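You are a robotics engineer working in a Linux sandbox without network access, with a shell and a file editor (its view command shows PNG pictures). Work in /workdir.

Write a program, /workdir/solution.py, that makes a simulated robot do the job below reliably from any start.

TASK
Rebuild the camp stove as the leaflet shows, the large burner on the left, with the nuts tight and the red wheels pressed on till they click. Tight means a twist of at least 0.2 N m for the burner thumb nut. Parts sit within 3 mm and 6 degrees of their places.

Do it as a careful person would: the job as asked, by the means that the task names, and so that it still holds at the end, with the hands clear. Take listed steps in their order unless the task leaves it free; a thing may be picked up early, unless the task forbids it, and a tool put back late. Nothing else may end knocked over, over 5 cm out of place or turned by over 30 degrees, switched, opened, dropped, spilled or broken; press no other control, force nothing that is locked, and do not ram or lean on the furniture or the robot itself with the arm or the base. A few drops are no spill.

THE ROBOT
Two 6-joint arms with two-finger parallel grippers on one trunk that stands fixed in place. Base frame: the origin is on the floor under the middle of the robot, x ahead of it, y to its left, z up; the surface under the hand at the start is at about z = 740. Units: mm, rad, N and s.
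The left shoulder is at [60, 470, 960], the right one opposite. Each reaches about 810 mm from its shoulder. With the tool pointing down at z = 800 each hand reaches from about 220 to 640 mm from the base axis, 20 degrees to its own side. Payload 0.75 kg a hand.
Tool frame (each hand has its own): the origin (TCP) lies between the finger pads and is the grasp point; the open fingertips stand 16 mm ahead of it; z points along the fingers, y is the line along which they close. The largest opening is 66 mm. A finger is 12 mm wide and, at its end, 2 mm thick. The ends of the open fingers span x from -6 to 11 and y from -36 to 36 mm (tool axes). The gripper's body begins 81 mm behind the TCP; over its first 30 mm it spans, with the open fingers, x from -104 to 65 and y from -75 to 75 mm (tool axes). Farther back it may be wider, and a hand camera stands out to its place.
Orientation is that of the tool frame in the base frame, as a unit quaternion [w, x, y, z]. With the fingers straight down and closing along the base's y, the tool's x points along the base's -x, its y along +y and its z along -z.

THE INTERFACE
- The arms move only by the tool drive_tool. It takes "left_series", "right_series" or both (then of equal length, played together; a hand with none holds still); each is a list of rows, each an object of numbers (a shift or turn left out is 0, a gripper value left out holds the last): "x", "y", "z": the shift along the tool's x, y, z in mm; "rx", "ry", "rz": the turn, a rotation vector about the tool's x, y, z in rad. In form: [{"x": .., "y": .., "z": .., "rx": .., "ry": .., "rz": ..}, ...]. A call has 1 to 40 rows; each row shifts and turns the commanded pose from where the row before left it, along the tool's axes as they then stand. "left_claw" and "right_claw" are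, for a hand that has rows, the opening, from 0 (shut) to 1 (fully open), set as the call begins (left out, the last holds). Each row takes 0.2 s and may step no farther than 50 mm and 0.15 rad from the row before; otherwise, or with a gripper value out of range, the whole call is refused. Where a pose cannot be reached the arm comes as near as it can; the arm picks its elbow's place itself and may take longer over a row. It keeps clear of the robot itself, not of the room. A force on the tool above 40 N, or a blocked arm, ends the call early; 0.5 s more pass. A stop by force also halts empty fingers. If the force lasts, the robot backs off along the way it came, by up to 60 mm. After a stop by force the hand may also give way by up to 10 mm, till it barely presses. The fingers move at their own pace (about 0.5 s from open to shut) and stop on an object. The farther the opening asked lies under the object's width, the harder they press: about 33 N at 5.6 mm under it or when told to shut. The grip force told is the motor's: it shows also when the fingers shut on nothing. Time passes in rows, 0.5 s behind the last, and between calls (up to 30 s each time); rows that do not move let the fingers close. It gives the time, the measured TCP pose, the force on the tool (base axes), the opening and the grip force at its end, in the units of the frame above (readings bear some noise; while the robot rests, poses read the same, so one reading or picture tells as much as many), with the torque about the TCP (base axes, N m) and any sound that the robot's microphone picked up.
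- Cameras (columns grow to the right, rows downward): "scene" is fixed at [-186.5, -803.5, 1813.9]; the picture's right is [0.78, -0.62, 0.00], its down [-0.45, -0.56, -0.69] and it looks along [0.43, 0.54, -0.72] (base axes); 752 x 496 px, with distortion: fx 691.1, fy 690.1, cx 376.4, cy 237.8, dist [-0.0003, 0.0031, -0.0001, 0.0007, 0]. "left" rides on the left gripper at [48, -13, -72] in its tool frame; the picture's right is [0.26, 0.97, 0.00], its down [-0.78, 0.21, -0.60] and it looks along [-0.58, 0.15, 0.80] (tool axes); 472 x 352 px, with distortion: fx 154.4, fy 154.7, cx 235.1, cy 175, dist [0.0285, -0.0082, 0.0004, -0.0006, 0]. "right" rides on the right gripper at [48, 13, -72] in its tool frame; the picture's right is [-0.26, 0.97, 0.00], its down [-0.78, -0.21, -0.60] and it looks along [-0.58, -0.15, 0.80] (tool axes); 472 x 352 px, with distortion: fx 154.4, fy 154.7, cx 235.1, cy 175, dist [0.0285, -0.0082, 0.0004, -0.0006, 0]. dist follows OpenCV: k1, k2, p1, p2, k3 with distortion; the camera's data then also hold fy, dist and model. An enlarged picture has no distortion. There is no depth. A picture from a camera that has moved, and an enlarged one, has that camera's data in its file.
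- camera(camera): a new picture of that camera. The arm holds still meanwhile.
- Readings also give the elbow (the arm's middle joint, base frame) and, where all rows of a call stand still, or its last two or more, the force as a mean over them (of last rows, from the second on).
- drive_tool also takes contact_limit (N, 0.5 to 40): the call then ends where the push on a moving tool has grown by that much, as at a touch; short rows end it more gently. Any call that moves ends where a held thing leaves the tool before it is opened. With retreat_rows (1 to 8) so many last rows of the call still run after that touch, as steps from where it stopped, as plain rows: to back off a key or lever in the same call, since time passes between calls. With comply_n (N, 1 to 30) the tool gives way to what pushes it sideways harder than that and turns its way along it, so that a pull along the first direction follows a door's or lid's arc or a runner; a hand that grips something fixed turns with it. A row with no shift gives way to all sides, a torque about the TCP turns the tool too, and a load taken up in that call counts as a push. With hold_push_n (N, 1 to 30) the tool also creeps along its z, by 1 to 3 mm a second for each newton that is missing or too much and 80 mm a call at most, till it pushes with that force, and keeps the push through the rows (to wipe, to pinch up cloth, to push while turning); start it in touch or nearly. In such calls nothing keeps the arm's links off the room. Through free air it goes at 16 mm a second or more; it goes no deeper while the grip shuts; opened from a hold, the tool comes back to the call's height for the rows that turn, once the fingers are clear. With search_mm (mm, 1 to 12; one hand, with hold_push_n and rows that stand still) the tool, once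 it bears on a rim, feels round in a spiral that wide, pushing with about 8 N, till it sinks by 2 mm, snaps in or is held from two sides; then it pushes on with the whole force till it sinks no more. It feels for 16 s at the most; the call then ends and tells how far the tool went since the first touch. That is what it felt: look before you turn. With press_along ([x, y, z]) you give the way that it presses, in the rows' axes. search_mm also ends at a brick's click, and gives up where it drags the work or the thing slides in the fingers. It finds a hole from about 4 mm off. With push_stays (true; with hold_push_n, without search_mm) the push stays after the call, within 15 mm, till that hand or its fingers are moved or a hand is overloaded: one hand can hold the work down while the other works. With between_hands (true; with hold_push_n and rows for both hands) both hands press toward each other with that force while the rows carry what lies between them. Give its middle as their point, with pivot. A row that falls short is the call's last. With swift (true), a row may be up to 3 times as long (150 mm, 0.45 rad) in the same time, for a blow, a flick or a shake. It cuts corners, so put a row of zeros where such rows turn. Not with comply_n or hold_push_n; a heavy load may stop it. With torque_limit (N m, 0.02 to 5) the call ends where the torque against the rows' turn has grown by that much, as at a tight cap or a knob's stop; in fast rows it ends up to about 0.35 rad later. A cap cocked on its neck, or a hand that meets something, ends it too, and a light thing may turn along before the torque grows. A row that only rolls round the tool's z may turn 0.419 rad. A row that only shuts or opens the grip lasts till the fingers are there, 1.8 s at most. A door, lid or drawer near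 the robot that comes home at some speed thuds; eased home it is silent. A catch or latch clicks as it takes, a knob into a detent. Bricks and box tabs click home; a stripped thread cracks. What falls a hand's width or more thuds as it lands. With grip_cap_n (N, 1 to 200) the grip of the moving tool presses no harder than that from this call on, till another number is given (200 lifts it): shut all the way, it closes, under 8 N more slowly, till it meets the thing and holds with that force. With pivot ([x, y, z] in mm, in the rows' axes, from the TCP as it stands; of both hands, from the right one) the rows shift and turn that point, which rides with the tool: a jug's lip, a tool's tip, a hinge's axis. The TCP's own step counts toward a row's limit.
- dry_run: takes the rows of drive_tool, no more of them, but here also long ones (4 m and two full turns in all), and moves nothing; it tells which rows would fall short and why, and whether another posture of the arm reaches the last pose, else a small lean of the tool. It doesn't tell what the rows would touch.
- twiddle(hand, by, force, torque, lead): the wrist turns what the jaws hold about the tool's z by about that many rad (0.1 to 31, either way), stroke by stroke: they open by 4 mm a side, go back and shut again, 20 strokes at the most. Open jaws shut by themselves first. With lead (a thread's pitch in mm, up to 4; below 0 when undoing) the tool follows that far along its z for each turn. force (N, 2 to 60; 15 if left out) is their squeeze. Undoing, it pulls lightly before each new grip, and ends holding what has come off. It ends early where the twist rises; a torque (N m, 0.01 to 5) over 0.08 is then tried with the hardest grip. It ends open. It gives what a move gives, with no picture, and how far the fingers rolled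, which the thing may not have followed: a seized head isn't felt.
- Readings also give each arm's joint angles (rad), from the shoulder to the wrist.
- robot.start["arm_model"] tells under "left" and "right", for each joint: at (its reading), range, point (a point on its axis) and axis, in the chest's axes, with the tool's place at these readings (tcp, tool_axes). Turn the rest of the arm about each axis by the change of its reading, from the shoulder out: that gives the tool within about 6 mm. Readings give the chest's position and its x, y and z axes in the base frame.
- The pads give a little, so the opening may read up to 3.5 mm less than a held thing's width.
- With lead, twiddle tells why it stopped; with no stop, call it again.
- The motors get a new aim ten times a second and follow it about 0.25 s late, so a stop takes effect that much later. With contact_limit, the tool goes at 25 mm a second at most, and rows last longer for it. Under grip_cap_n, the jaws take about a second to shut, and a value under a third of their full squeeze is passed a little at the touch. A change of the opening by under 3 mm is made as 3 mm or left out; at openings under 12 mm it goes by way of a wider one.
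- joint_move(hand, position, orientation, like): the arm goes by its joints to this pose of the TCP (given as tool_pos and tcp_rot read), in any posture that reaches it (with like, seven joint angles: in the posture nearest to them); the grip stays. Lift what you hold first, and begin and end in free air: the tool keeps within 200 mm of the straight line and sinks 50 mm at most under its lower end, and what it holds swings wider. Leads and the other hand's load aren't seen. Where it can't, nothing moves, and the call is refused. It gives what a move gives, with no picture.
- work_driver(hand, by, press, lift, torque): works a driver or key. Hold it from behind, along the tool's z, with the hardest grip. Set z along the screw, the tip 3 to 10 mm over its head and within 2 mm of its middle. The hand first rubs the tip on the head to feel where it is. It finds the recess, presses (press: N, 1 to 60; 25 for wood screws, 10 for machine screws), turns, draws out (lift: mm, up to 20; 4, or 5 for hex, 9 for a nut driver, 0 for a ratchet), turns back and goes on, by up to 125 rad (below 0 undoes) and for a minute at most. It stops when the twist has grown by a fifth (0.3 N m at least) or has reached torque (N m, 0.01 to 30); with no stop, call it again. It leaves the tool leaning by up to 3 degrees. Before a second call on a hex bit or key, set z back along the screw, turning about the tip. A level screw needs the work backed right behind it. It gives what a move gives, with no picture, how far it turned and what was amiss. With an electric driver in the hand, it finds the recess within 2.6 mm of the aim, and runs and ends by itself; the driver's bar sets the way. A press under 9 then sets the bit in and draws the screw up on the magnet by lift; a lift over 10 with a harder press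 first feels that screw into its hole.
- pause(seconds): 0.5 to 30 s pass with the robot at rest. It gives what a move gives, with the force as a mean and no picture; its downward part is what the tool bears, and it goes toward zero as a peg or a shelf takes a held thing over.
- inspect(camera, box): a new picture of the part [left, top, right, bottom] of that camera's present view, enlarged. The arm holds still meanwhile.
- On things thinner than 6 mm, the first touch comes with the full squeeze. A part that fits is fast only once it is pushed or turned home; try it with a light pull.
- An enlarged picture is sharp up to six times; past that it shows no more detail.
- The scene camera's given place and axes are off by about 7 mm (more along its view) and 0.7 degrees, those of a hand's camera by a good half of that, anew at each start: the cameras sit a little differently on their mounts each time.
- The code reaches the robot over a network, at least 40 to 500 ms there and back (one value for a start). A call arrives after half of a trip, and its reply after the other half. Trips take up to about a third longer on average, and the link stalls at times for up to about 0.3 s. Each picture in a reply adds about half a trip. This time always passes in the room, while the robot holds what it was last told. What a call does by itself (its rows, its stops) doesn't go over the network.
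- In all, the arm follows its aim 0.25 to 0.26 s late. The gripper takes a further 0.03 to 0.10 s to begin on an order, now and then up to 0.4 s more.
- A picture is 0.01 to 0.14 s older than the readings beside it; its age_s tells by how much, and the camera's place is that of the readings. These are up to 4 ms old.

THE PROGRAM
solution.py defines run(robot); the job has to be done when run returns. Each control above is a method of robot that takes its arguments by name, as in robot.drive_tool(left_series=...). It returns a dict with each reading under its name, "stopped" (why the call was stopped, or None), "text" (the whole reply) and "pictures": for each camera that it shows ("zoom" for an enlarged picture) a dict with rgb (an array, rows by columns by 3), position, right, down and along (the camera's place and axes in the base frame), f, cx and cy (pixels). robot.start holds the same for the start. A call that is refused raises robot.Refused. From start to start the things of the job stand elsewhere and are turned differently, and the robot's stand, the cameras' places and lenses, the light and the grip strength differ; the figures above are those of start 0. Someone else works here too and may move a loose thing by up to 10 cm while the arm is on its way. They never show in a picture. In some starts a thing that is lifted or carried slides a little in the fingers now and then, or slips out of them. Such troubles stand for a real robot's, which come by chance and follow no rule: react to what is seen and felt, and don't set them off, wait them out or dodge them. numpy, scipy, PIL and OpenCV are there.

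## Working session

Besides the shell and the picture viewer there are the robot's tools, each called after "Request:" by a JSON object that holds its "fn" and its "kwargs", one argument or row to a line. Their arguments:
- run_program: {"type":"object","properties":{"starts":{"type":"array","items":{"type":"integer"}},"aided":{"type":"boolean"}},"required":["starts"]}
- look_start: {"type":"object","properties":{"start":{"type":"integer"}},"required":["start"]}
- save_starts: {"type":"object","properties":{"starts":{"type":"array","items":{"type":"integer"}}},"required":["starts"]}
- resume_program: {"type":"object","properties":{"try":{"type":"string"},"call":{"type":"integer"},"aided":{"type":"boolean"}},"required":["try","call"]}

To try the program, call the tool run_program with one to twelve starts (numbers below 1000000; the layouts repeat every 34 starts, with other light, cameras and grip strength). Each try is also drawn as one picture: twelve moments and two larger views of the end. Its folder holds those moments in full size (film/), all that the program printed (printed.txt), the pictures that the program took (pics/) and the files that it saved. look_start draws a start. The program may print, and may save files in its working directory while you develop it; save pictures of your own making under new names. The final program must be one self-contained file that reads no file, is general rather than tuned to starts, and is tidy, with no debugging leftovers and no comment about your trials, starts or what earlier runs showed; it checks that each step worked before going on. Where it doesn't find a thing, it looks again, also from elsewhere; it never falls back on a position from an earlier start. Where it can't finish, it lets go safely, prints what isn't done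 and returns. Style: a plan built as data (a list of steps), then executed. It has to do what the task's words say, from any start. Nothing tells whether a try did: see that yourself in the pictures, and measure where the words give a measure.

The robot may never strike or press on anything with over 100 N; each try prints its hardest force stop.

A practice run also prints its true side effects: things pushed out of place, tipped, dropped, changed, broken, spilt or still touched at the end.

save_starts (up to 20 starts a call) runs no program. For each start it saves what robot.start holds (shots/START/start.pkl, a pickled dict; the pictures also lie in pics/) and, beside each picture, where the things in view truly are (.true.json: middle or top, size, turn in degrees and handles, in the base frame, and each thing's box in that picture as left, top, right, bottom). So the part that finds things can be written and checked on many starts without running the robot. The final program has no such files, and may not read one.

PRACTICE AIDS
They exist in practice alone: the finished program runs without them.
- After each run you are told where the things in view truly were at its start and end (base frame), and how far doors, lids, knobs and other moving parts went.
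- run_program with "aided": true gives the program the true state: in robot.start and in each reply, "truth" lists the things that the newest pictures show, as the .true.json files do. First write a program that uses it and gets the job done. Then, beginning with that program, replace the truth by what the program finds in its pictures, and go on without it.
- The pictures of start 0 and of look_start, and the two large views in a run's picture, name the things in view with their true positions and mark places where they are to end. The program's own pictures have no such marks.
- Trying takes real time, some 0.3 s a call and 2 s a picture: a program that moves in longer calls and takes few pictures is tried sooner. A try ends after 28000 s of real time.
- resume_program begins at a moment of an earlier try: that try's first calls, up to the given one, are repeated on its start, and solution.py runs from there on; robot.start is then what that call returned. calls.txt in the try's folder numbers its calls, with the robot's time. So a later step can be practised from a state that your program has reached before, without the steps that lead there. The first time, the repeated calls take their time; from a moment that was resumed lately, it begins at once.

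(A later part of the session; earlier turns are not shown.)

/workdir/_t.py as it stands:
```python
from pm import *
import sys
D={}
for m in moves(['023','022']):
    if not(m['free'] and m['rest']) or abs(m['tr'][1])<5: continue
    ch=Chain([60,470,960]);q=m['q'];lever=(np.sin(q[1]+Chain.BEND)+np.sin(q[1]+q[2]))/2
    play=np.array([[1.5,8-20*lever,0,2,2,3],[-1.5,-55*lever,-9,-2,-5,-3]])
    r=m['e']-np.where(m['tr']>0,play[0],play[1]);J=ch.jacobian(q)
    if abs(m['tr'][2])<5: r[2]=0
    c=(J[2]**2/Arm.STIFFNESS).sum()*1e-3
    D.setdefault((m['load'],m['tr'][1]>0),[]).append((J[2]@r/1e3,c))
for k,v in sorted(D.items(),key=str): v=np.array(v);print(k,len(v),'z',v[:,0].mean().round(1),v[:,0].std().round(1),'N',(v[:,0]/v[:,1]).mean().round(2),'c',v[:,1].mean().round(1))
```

```bash
cd /workdir; ls; wc -l src/*.py; cat src/i_job.py
```

```text
_e.py
_t.py
ba.py
build.py
cal1.py
cal2.py
cal3.py
cal4.py
cal5.py
cal6.py
cal7.py
dev.py
ed.py
ex
exp.py
fing.py
jn.py
jn2.py
kin.py
kp.py
lib0.py
mkcache.py
mont.py
old
pics
pm.py
pm2.py
prof.py
runs
sheet.py
shots
solution.py
src
start0
t.sh
tdiag.py
tfind.py
tplan.py
tr.py
wrap.py
zs.py
   84 src/a_geo.py
  308 src/b_view.py
  112 src/c_things.py
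   62 src/d_chain.py
  251 src/e_arm.py
  125 src/f_find.py
  287 src/g_bench.py
  221 src/h_scout.py
  353 src/i_job.py
   38 src/z_run.py
 1841 total


# ---------------------------------------------------------------- picking and placing

class Handler(Scout):
    """Picks parts up, carries them and puts them down."""

    HOVER = 55.0

    def __init__(self, robot):
        super().__init__(robot)
        self.last_seen = None

    @staticmethod
    def levelled(part):
        """The part's pose, laid flat where it can only be lying flat."""
        tilt = angle_between(UP, part.pose[:3, 2])
        if tilt < 0.02 + 1.6 / part.kind.radius and not part.kind.extras or tilt < 0.025:
            return upright(part.middle - part.kind.height / 2 * UP, yaw_of(part.pose) if part.kind.extras else 0.0)
        return part.pose if part.kind.extras else unspun(part.pose)

    def look_closely(self, arm, part):
        """Correct the pose of a loose part from where the hand now is."""
        others = [other for other in self.bench.loose if other is not part and not other.kind.extras]
        view = arm.look(place(part.pose, part.kind.hull(12)))
        found = examine([view.without(others)], part, 6)
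        say('  close look', part.kind.name, found.score, found.middle, found.middle - part.middle, np.degrees(angle_between(UP, found.pose[:3, 2])))  #dev
        self.last_seen = part.middle
        if found.score < 0.4:
            self.bench.loose.remove(part)
            raise Trouble(f"the {part.kind.name} is not where it was")
        part.pose = self.levelled(found)

    def descend(self, arm, goal, point):
        """Come straight down from hovering to the goal."""
        arm.go(shifted(goal, 42 * UP), shifted(goal, 30 * UP), pace=15, rest=0)
        arm.settle(goal, point, 20, 14, 1.5)
        arm.sink(goal, point, 5)

    def ascend(self, arm, **options):
        arm.go(shifted(arm.pose, 12 * UP), pace=6, rest=0)
        arm.rise(self.HOVER - 12, **options)

    @staticmethod
    def holds(arm, kind):
        return kind.grip - 5.5 < arm.opening < kind.grip + 2.5

    def pick(self, arm, part, grasp):
        kind = part.kind
        self.travel(arm, shifted(grasp.tool(part.pose), self.HOVER * UP), opening=grasp.opening)
        for _ in range(3):
            self.look_closely(arm, part)
            grasp = self.bench.best_grasp(arm, kind, part.pose, grasp.lean, self.bench.judge(part))
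            if grasp is None:
                raise Trouble(f"the {kind.name} needs another grasp")
            goal = grasp.tool(part.pose)
            away = step_between(arm.pose, shifted(goal, self.HOVER * UP))
            if length(away[:3]) < 15 and length(away[3:]) < 0.35:
                break
            self.travel(arm, shifted(goal, self.HOVER * UP))
        self.descend(arm, goal, grasp.pinch)
        if arm.miss(goal, grasp.pinch)[2] > 4:
            raise Trouble(f"the fingers did not get down to the {kind.name}")
        arm.grip(0)
        say('  gripped', arm.opening, kind.grip, arm.miss(goal, grasp.pinch))  #dev
        if not self.holds(arm, kind):
            raise Trouble(f"the fingers missed the {kind.name}")
        held = inverse(arm.pose) @ part.pose @ upright((0, 0, 0), grasp.heading)
        held[1, 3] = 0.0
        arm.load, arm.grasp = Part(kind, held), grasp
        self.bench.loose.remove(part)
        self.ascend(arm, rest=0)

    def look_in_hand(self, arm, view):
        """Correct the pose of the part in the fingers."""
        load = arm.load
        sight, was = [(view, load.kind.shape)], view.tool @ load.pose
        _KEEP.setdefault('hand', []).append((view.call, load.kind.name, load.pose.copy()))  #dev
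        still = fit(sight, was, [1.5, .4, 1, .005, .02, .01], 1.5)
        slid = best_fit([fit(sight, nudged(was, [x, 0, z, 0, 0, 0]), [5, .4, 4, .005, .15, .02], 2.5, was)
                         for x, z in ((0, 0), (-5, 0), (5, 0), (0, -4))])
        found = slid if slid.score > 1.15 * still.score else still
        say('  in hand', still.score, slid.score, found.count, step_between(view.tool @ load.pose, found.pose) * [1, 1, 1, 57, 57, 57], arm.opening)  #dev
        if found.score < 0.25 or not self.holds(arm, load.kind):
            raise Trouble(f"the {load.kind.name} has slipped")
        load.pose = inverse(view.tool) @ found.pose

    @staticmethod
    def tool_for(arm, grasp, goal):
        """The tool's pose that brings the held part to the goal, as near to the grasp's as can be."""
        rotation, held = grasp.tool(goal)[:3, :3], arm.load.pose
        if arm.load.kind.extras:
            return goal @ upright((0, 0, 0), grasp.heading) @ inverse(held)
        rotation = shortest_turn(rotation @ held[:3, 2], goal[:3, 2]) @ rotation
        return frame(rotation, goal[:3, 3] - rotation @ held[:3, 3])

    def carry(self, arm, goal, height):
        """Bring the held part to a height above the goal. Gives the grasp that it will have there."""
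        grasp = self.bench.best_grasp(arm, arm.load.kind, goal, arm.grasp.lean, self.bench.judge())
        if grasp is None:
            raise Trouble(f"no room to put the {arm.load.kind.name} down")
        self.travel(arm, shifted(self.tool_for(arm, grasp, goal), height * UP))
        return grasp

    def let_go(self, arm):
        kind, self.last_seen = arm.load.kind, place(arm.pose, arm.load.middle)
        arm.load = None
        arm.grip(min(kind.grip + 10, Arm.FULL_OPENING))
        self.ascend(arm)

    def set_down(self, arm, rest):
        """Put the held part down on a free spot."""
        kind = arm.load.kind
        goal = self.tool_for(arm, self.carry(arm, rest, self.HOVER), rest)
        self.descend(arm, shifted(goal, -1.0 * UP), arm.load.pose[:3, 3])
        self.bench.loose.append(Part(kind, rest))
        self.let_go(arm)

    def put_aside(self, arm):
        """Put the held part down on the nearest spot that has room for it and for the hand."""
        cost, here = self.bench.judge(), place(arm.pose, arm.load.middle)
        for rest in sorted(self.bench.resting_places(arm.load), key=lambda rest: length(rest[:3, 3] - here)):
            grasp = self.bench.best_grasp(arm, arm.load.kind, rest, arm.grasp.lean, cost)
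            if grasp and grasp.cost < 4:
                return self.set_down(arm, rest)
        raise Trouble(f"no free spot for the {arm.load.kind.name}")

    def drag(self, arm, part, poke, rest):
        """Draw a part along the table with the fingertips."""
        self.travel(arm, shifted(poke.tool(upright(part.pose[:3, 3])), self.HOVER * UP), opening=0)
        self.look_closely(arm, part)
        self.descend(arm, shifted(poke.tool(upright(part.pose[:3, 3])), -4 * UP), poke.pinch)
        goal = shifted(poke.tool(rest), -7 * UP)
        arm.go(shifted(arm.pose, -3 * UP), goal, pace=6, free=False)
        say('  dragged', arm.miss(goal, poke.pinch), arm.force)  #dev
        part.pose = shifted(rest, arm.miss(goal, poke.pinch) * [1, 1, 0])
        self.ascend(arm)
        self.look_closely(arm, part)

    def fetch(self, kind, goal):
        """Get a part of this kind into a hand that can take it to the goal. Gives the arm."""
        for _ in range(5):
            parts = [part for part in self.bench.loose if part.kind is kind]
            if not parts:
                raise Trouble(f"no {kind.name} is to be seen")
            part, arm, grasp, rest = self.bench.transfer(self.arms, parts, goal)
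            say('fetch', kind.name, arm.side, type(grasp).__name__, grasp.lean, part.middle, 'direct' if rest is goal else rest[:3, 3])  #dev
            if isinstance(grasp, Poke):
                self.drag(arm, part, grasp, rest)
                continue
            self.pick(arm, part, grasp)
            if rest is goal:
                return arm
            self.set_down(arm, rest)
        raise Trouble(f"the {kind.name} does not come within reach")


# ---------------------------------------------------------------- the steps of the job

class Job(Handler):
    """Carries out the steps of the plan."""

    TRIES = 6
    THREAD, NOTCH = 6.0, 0.06
    SNUG, TIGHT, AMPLE = 0.12, 0.2, 0.34

    def look_at_seat(self, arm, kind, seat):
        return arm.look(place(self.bench.stove @ seat, np.vstack([kind.hull(10), circle(62, -seat[2, 3])])))

    def seat_miss(self, view, kind, seat, proud=0.0):
        """How far a part lies from its seat (shift and turn, in the seat's axes); None if it isn't there."""
        goal = self.local_stove(view, Part(kind, seat)) @ seat
        spread = [3, 3, 3, .03, .03, .08] if kind.extras else [1, 1, 3, .03, .03, .03]
        fits = [fit([(view, kind.shape)], shifted(goal, z * UP), spread, 2) for z in np.arange(0, proud + 3.1, 3)]
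        found = rated([view], kind, best_fit(fits))
        say('  on seat', kind.name, found.score, step_between(goal, found.pose) * [1, 1, 1, 57, 57, 57])  #dev
        return step_between(goal, found.pose) if found.score > 0.26 else None

    def seated(self, view, kind, seat, proud):
        """Whether the view shows a part on its seat, or at most proud (mm) above it."""
        miss = self.seat_miss(view, kind, seat, proud)
        return miss is not None and length(miss[:2]) < 2.5 and -4 < miss[2] < proud + 3 and abs(miss[5]) < 0.08

    def lower_onto(self, arm, seat, entry, proud):
        """Line the held part up over its seat and lower it. Tells whether it got there."""
        bench, kind = self.bench, arm.load.kind
        grasp = self.carry(arm, bench.stove @ seat, entry + 16)
        held = place(arm.pose @ arm.load.pose, kind.hull(10))
        self.look_in_hand(arm, arm.look(held))
        view = arm.look(np.vstack([held, place(bench.stove @ seat, circle(62, -seat[2, 3]))]))
        target = self.local_stove(view.without([Part(kind, view.tool @ arm.load.pose)])) @ seat
        goal, point = self.tool_for(arm, grasp, target), arm.load.pose[:3, 3]
        arm.settle(goal, point, entry + 9, entry + 3)
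        if kind.extras:
            arm.settle(goal, point, 25, 17)
        arm.sink(shifted(goal, (proud - 0.5) * UP), point, 10)
        self.look_in_hand(arm, arm.look(place(arm.pose @ arm.load.pose, kind.hull(10))))
        miss = place(arm.pose, arm.load.pose[:3, 3]) - target[:3, 3]
        say('  arrived', miss)  #dev
        return length(miss[:2]) < 3.5 and miss[2] < proud + 4

    def stack(self, kind, seat, entry, proud=0.0):
        """Slide a part down over what stands entry (mm) above its seat, until it rests proud (mm) of the seat."""
        bench = self.bench
        if bench.fitted_at(seat):
            return
        arm = self.fetch(kind, bench.stove @ seat)
        for _ in range(3):
            if self.lower_onto(arm, seat, entry, proud):
                break
            arm.rise(max(place(bench.stove @ seat, (entry + 16) * UP)[2] - place(arm.pose, arm.load.pose[:3, 3])[2], 5))
        else:
            raise Trouble(f"the {kind.name} does not go on")
        self.let_go(arm)
        if not self.seated(self.look_at_seat(arm, kind, seat), kind, seat, proud):
            raise Trouble(f"the {kind.name} is not on its seat")
        bench.fitted.append(Part(kind, seat))

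    def find_nut(self, arm, kind, seat):
        """The nut's seat as the hand sees it, and how high the nut still stands above it."""
        view = self.look_at_seat(arm, kind, seat)
        miss = self.seat_miss(view, kind, seat, self.THREAD)
        if miss is None or length(miss[:2]) > 3:
            self.bench.fitted.remove(self.bench.fitted_at(seat))
            raise Trouble(f"the {kind.name} is not on its stud")
        return self.local_stove(view) @ seat, miss[2]

    def is_tight(self, twists):
        """Whether the nut has resisted with the full twist for long enough."""
        peaks = np.array([max(twists[max(k - 8, 0):k + 1]) for k in range(len(twists))])
        return (peaks > self.TIGHT).sum() * self.NOTCH > 2.5 or sum(twist > self.AMPLE for twist in twists) > 3

    def stroke(self, arm, way, grasp, twists):
        """Turn the nut along the way, notch by notch where it resists, and go back. Gives the angle turned."""
        arm.grip(0)
        say('   grip', arm.opening, arm.miss(way[0], grasp.pinch), arm.twist)  #dev
        if not self.holds(arm, KINDS["thumb nut"]):
            raise Trouble("the fingers missed the thumb nut")
        done, first = 0, len(twists)
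        while done < len(way) - 1 and not self.is_tight(twists):
            poses = way[done + 1:done + (2 if max(twists[-9:]) > self.SNUG else 15)]
            arm.follow(poses[::-2][::-1], free=False, rest=0)
            done += len(poses)
            twists.append(arm.twist / np.cos(grasp.lean))
            if length(arm.miss(way[done], grasp.pinch)[:2]) > 3:
                break
        say('   stroke', done, arm.miss(way[done], grasp.pinch), arm.force, [round(100 * twist) for twist in twists[first:]])  #dev
        arm.grip(grasp.opening)
        arm.follow([shifted(pose, 3 * UP) for pose in way[:done + 1:2][::-1]], rest=0)
        return done * self.NOTCH

    def tighten(self, kind, seat, entry):
        """Run a nut down its stud stroke by stroke, and turn it on until it is tight."""
        self.stack(kind, seat, entry, self.THREAD)
        arm, grasps = self.bench.sweep(self.arms, self.bench.fitted_at(seat), self.NOTCH)
        say('tighten', arm.side, grasps[0].lean, len(grasps))  #dev
        self.travel(arm, shifted(grasps[0].tool(self.bench.stove @ seat), self.HOVER * UP), opening=grasps[0].opening)
        twists, turned, looked = [0.0], 0.0, -np.inf
        while not self.is_tight(twists):
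            if turned > 75:
                raise Trouble(f"the {kind.name} does not come tight")
            if turned > looked + 5:
                (nut, height), looked = self.find_nut(arm, kind, seat), turned
            way = [shifted(grasp.tool(nut), (0.6 * height - 1) * UP) for grasp in grasps]
            if turned:
                arm.go(way[0], pace=5, free=False)
            else:
                self.descend(arm, way[0], grasps[0].pinch)
            turned += self.stroke(arm, way, grasps[0], twists)
        say('tight after', turned)  #dev
        self.ascend(arm)
        if self.find_nut(arm, kind, seat)[1] > 2:
            raise Trouble(f"the {kind.name} binds before it is down")

    def press_on(self, kind, seat, entry):
        """Press a wheel down its spindle with the shut fingertips until it clicks."""
        bench = self.bench
        self.stack(kind, seat, entry, 1.0)
        cost = bench.judge(bench.fitted_at(seat))
        options = [(poke, arm) for arm in self.arms for poke in bench.pokes(arm, kind, bench.stove @ seat, cost)]
        if not options:
            raise Trouble(f"no hand can press the {kind.name}")
        poke, arm = min(options, key=lambda option: option[0].cost)
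        self.travel(arm, shifted(poke.tool(bench.stove @ seat), self.HOVER * UP), opening=0)
        goal = poke.tool(self.local_stove(self.look_at_seat(arm, kind, seat)) @ seat)
        self.descend(arm, shifted(goal, UP), poke.pinch)
        for push in range(6):
            arm.bear_down(4)
            say('  pressed', arm.miss(goal, poke.pinch), arm.force)  #dev
            if push >= 2 and "snap" in arm.sounds:
                break
        arm.sounds.clear()
        self.ascend(arm, opening=50)
        if not self.seated(self.look_at_seat(arm, kind, seat), kind, seat, 0.0):
            bench.fitted.remove(bench.fitted_at(seat))
            raise Trouble(f"the {kind.name} is not home")

    def free_hands(self):
        """Lift the hands clear of things and put down what they hold."""
        reading = self.robot.pause(seconds=0.5)
        for arm in self.arms:
            arm.take(reading)
            if arm.load and not self.holds(arm, arm.load.kind):
                self.last_seen, arm.load = place(arm.pose, arm.load.middle), None
            if arm.pose[2, 3] < 930:
                if not arm.load:
                    arm.grip(arm.opening + 10)
                arm.rise(75)
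            arm.jump(arm.pose)
        for arm in self.arms:
            if arm.load:
                self.put_aside(arm)

    def recover(self, step):
        """After trouble: free the hands and make sure of where the stove and the parts are."""
        bench = self.bench
        self.free_hands()
        if not bench.table_points:
            return
        self.refind_stove()
        if step.arguments and step.arguments[0] in bench.missing() and not bench.fitted_at(step.arguments[1]):
            kind, seat = step.arguments[:2]
            proud = self.THREAD if step.action == "tighten" else 0.0
            if self.seated(next(self.views_of((bench.stove @ seat)[:3, 3], 70)), kind, seat, proud):
                bench.fitted.append(Part(kind, seat))
        if bench.missing():
            self.search(bench.stove[:3, 3] if self.last_seen is None else self.last_seen * [1, 1, 0] + BOARD * UP)

    def attempt(self, step):
        """Carry a step out, trying again after trouble. Tells whether it worked."""
        say('STEP', step.text)  #dev
        for attempt in range(self.TRIES):
            try:
                if attempt:
                    self.recover(step)
                getattr(self, step.action)(*step.arguments)
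                return True
            except Trouble as trouble:
                say('TROUBLE', trouble)  #dev
                print(f"{step.text}: {trouble}")
        return False

    def withdraw(self):
        """Take both hands away from the work, empty and open."""
        for _ in range(3):
            try:
                self.free_hands()
                for arm in self.arms:
                    self.park(arm)
                    arm.grip(Arm.FULL_OPENING)
                return
            except Trouble as trouble:
                print(f"withdrawing: {trouble}")
```

```bash
cd /workdir; cat dev.py; cat wrap.py; cat ed.py; cat build.py; cat t.sh
```

```text
import glob,pickle,json,time
_KEEP={};_N=[0,0]
def say(*a): pass
for _f in sorted(glob.glob('/workdir/src/[a-y]_*.py')): exec(compile(open(_f).read(),_f,'exec'))
from sheet import sheet,pics
from tr import truth
np.set_printoptions(suppress=True,linewidth=200,precision=2)
def draw(view,shape,pose,k=1,im=None,col=(0,255,0),gam=0.7):
    if im is None:
        im=cv2.resize(((view.rgb/255.)**gam*255).astype(np.uint8),None,fx=k,fy=k,interpolation=cv2.INTER_CUBIC)
        m=cv2.resize(view.free,None,fx=k,fy=k,interpolation=cv2.INTER_NEAREST)==0
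        im[m,2]=im[m,2]//2+70
    if shape is not None:
      _,uv,_,_=trace(view,outline_in(view,shape,pose),pose)
      for u,v in (uv+0.5)*k-0.5:
        im[int(round(v)),int(round(u))]=col
    return im
def stove_truth(s):
    b=[t for t in truth(s%34) if t['name']=='stove body'][0]
    return upright([*b['centre'][:2],787],np.radians(b['yaw']))@frame(None,[0,15,0])
import pickle as _pickle
_w=open('/workdir/wrap.py').read();exec(_w[_w.index('def _state'):_w.index('_RESUME = None')])
class Run:
    """A logged try: pictures by call number, and the job's state at its checkpoints."""
    def __init__(s,name):
        s.d=glob.glob(f'/workdir/runs/{name}*')[0];s.C,s.K=pickle.load(open(s.d+'/log.pkl','rb'))
        F=sorted((f for f in glob.glob(s.d+'/pics/*.png') if not f.split('/')[-1].startswith('000_')),key=lambda f:int(f.split('/')[-1].split('_')[0]))
        N=[n for n,c in enumerate(s.C) if c[0] in('camera','inspect') and isinstance(c[2],dict)]
        s.F=dict(zip(N,F[-len(N):]))
        s.start=dict(s.C[0][2]);s.start['pictures']={c:dict(p,rgb=np.zeros((352,472,3),np.uint8)) for c,p in s.start['pictures'].items()}
    def job(s,call):
        j=Job(s);S=s.K['states'];restore(j,S[max([k for k in S if k<=call] or [min(S)])]);return j
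    def picture(s,n): return dict(list(s.C[n][2]['pictures'].values())[0],rgb=cv2.imread(s.F[n])[:,:,::-1].copy())
    def view(s,n,job=None):
        job=job or s.job(n);side=s.C[n][1]['camera'];a=job.arms[side=='right'];v=View(s.picture(n))
        v.opening=[c[2][side+'_width'] for c in s.C[:n+1] if isinstance(c[2],dict) and side+'_width' in c[2]][-1]
        v.q=a.told.joints(v.told@inverse(a.CAMERAS[side]));v.arm=a;return a.mask(v)


# ---- development wrapper
import pickle as _pickle, time as _time, traceback as _traceback
class _Log:
    def __init__(s, robot):
        s._r = robot; s.Refused = robot.Refused; s.start = robot.start; s.calls = []
        if _RESUME:
            s.start = _pickle.loads(_RESUME[0])
            for p in s.start['pictures'].values(): p['rgb'] = np.zeros((352, 472, 3), np.uint8)
        s.calls.append(('start', {}, s._bare(s.start), 0))
    def _bare(s, r):
        return {k: ({c: {a: b for a, b in p.items() if a != 'rgb'} for c, p in v.items()} if k == 'pictures' else v) for k, v in r.items()}
    def __getattr__(s, name):
        def call(**k):
            try:
                r = getattr(s._r, name)(**k)
            except s.Refused as e:
                s.calls.append((name, k, ('refused', str(e)), _time.process_time())); raise
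            s.calls.append((name, k, s._bare(r), _time.process_time())); _N[0] = len(s.calls) - 1; _N[1] = r.get('clock', _N[1])
            return r
        return call
_N = [0, 0]
_KEEP = {}
def say(*a):
    with np.printoptions(suppress=True, precision=2, linewidth=200):
        with open('say.txt', 'a') as f: print(f'[{_N[0]} {_N[1]:.0f}s]', *[f'{x:.2f}' if isinstance(x, float) else x for x in a], file=f)
_run = run
def run(robot):
    log = _Log(robot)
    try:
        _run(log)
    except Exception:
        print(_traceback.format_exc())
    finally:
        if type(robot).__name__ != 'Replay':
            _pickle.dump((log.calls, _KEEP), open('log.pkl', 'wb'))
def _state(job):
    P = lambda ps: [(p.kind.name, p.pose, p.score) for p in ps]
    b = job.bench
    return dict(arms=[dict({k: getattr(a, k) for k in ('mount', 'sightings', 'paints', 'learnt', 'command', 'q')}, errors=a.chain.errors) for a in job.arms],
                stove=b.stove, leaflet=b.leaflet, loose=P(b.loose), fitted=P(b.fitted), tp=b.table_points, wood=np.packbits(b.ground() > 744), seen=np.packbits(b.seen > 0))
def checkpoint(job, index=0):
    _KEEP.setdefault('states', {})[_N[0]] = _pickle.dumps(dict(_state(job), index=index)); say('checkpoint', index)
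def restore(job, s):
    s = _pickle.loads(s); b = job.bench; P = lambda ps: [Part(KINDS[n], p, c) for n, p, c in ps]
    for a, d in zip(job.arms, s['arms']):
        a.chain = Chain(a.shoulder, d.pop('errors')); a.__dict__.update(d)
    b.stove, b.leaflet, b.loose, b.fitted, b.table_points = s['stove'], s['leaflet'], P(s['loose']), P(s['fitted']), s['tp']
    U = lambda x: np.unpackbits(x)[:b.wood.size].reshape(b.wood.shape).astype(np.float32)
    b.wood, b.seen = U(s['wood']), U(s['seen'])
_RESUME = None
def resumed(job):
    if _RESUME: restore(job, _RESUME[1])
    return _pickle.loads(_RESUME[1]).get('index', 1) if _RESUME else 0
def sub(f,a,b):
    f='/workdir/src/'+f if not f.startswith('/') else f
    s=open(f).read();assert s.count(a)==1,(f,a,s.count(a));open(f,'w').write(s.replace(a,b))
def cut(f,a,b,new):
    f='/workdir/src/'+f if not f.startswith('/') else f
    s=open(f).read();assert s.count(a)==1,(f,a,s.count(a));i=s.index(a);j=s.index(b,i) if b else len(s);open(f,'w').write(s[:i]+new+s[j:])
import sys,glob,re,pickle
# build.py [dev|final|main.py] [RUN CALL]
mode=sys.argv[1] if len(sys.argv)>1 else 'dev'
src=''.join(open(f).read() for f in sorted(glob.glob('/workdir/src/[a-y]_*.py')))
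if mode=='final':
    src+=open('/workdir/src/z_run.py').read()
    src=''.join(l for l in src.splitlines(True) if not l.rstrip().endswith('#dev'))
else:
    src+=open('/workdir/src/z_run.py' if mode=='dev' else mode).read()+open('/workdir/wrap.py').read()
    if len(sys.argv)>2:
        C,K=pickle.load(open(glob.glob(f'/workdir/runs/{sys.argv[2]}*')[0]+'/log.pkl','rb'))
        st={k:v for k,v in C[0][2].items() if k!='truth'}
        src+=f'_RESUME = ({pickle.dumps(st)!r}, {K["states"][int(sys.argv[3])]!r})\n'
compile(src,'solution.py','exec')
open('/workdir/solution.py','w').write(src)
print(len(src.splitlines()),'lines')
#!/bin/bash
cd /workdir; cp ${1:-/tmp/t.py} /workdir/_t.py; shift; python3 _t.py "$@"
```

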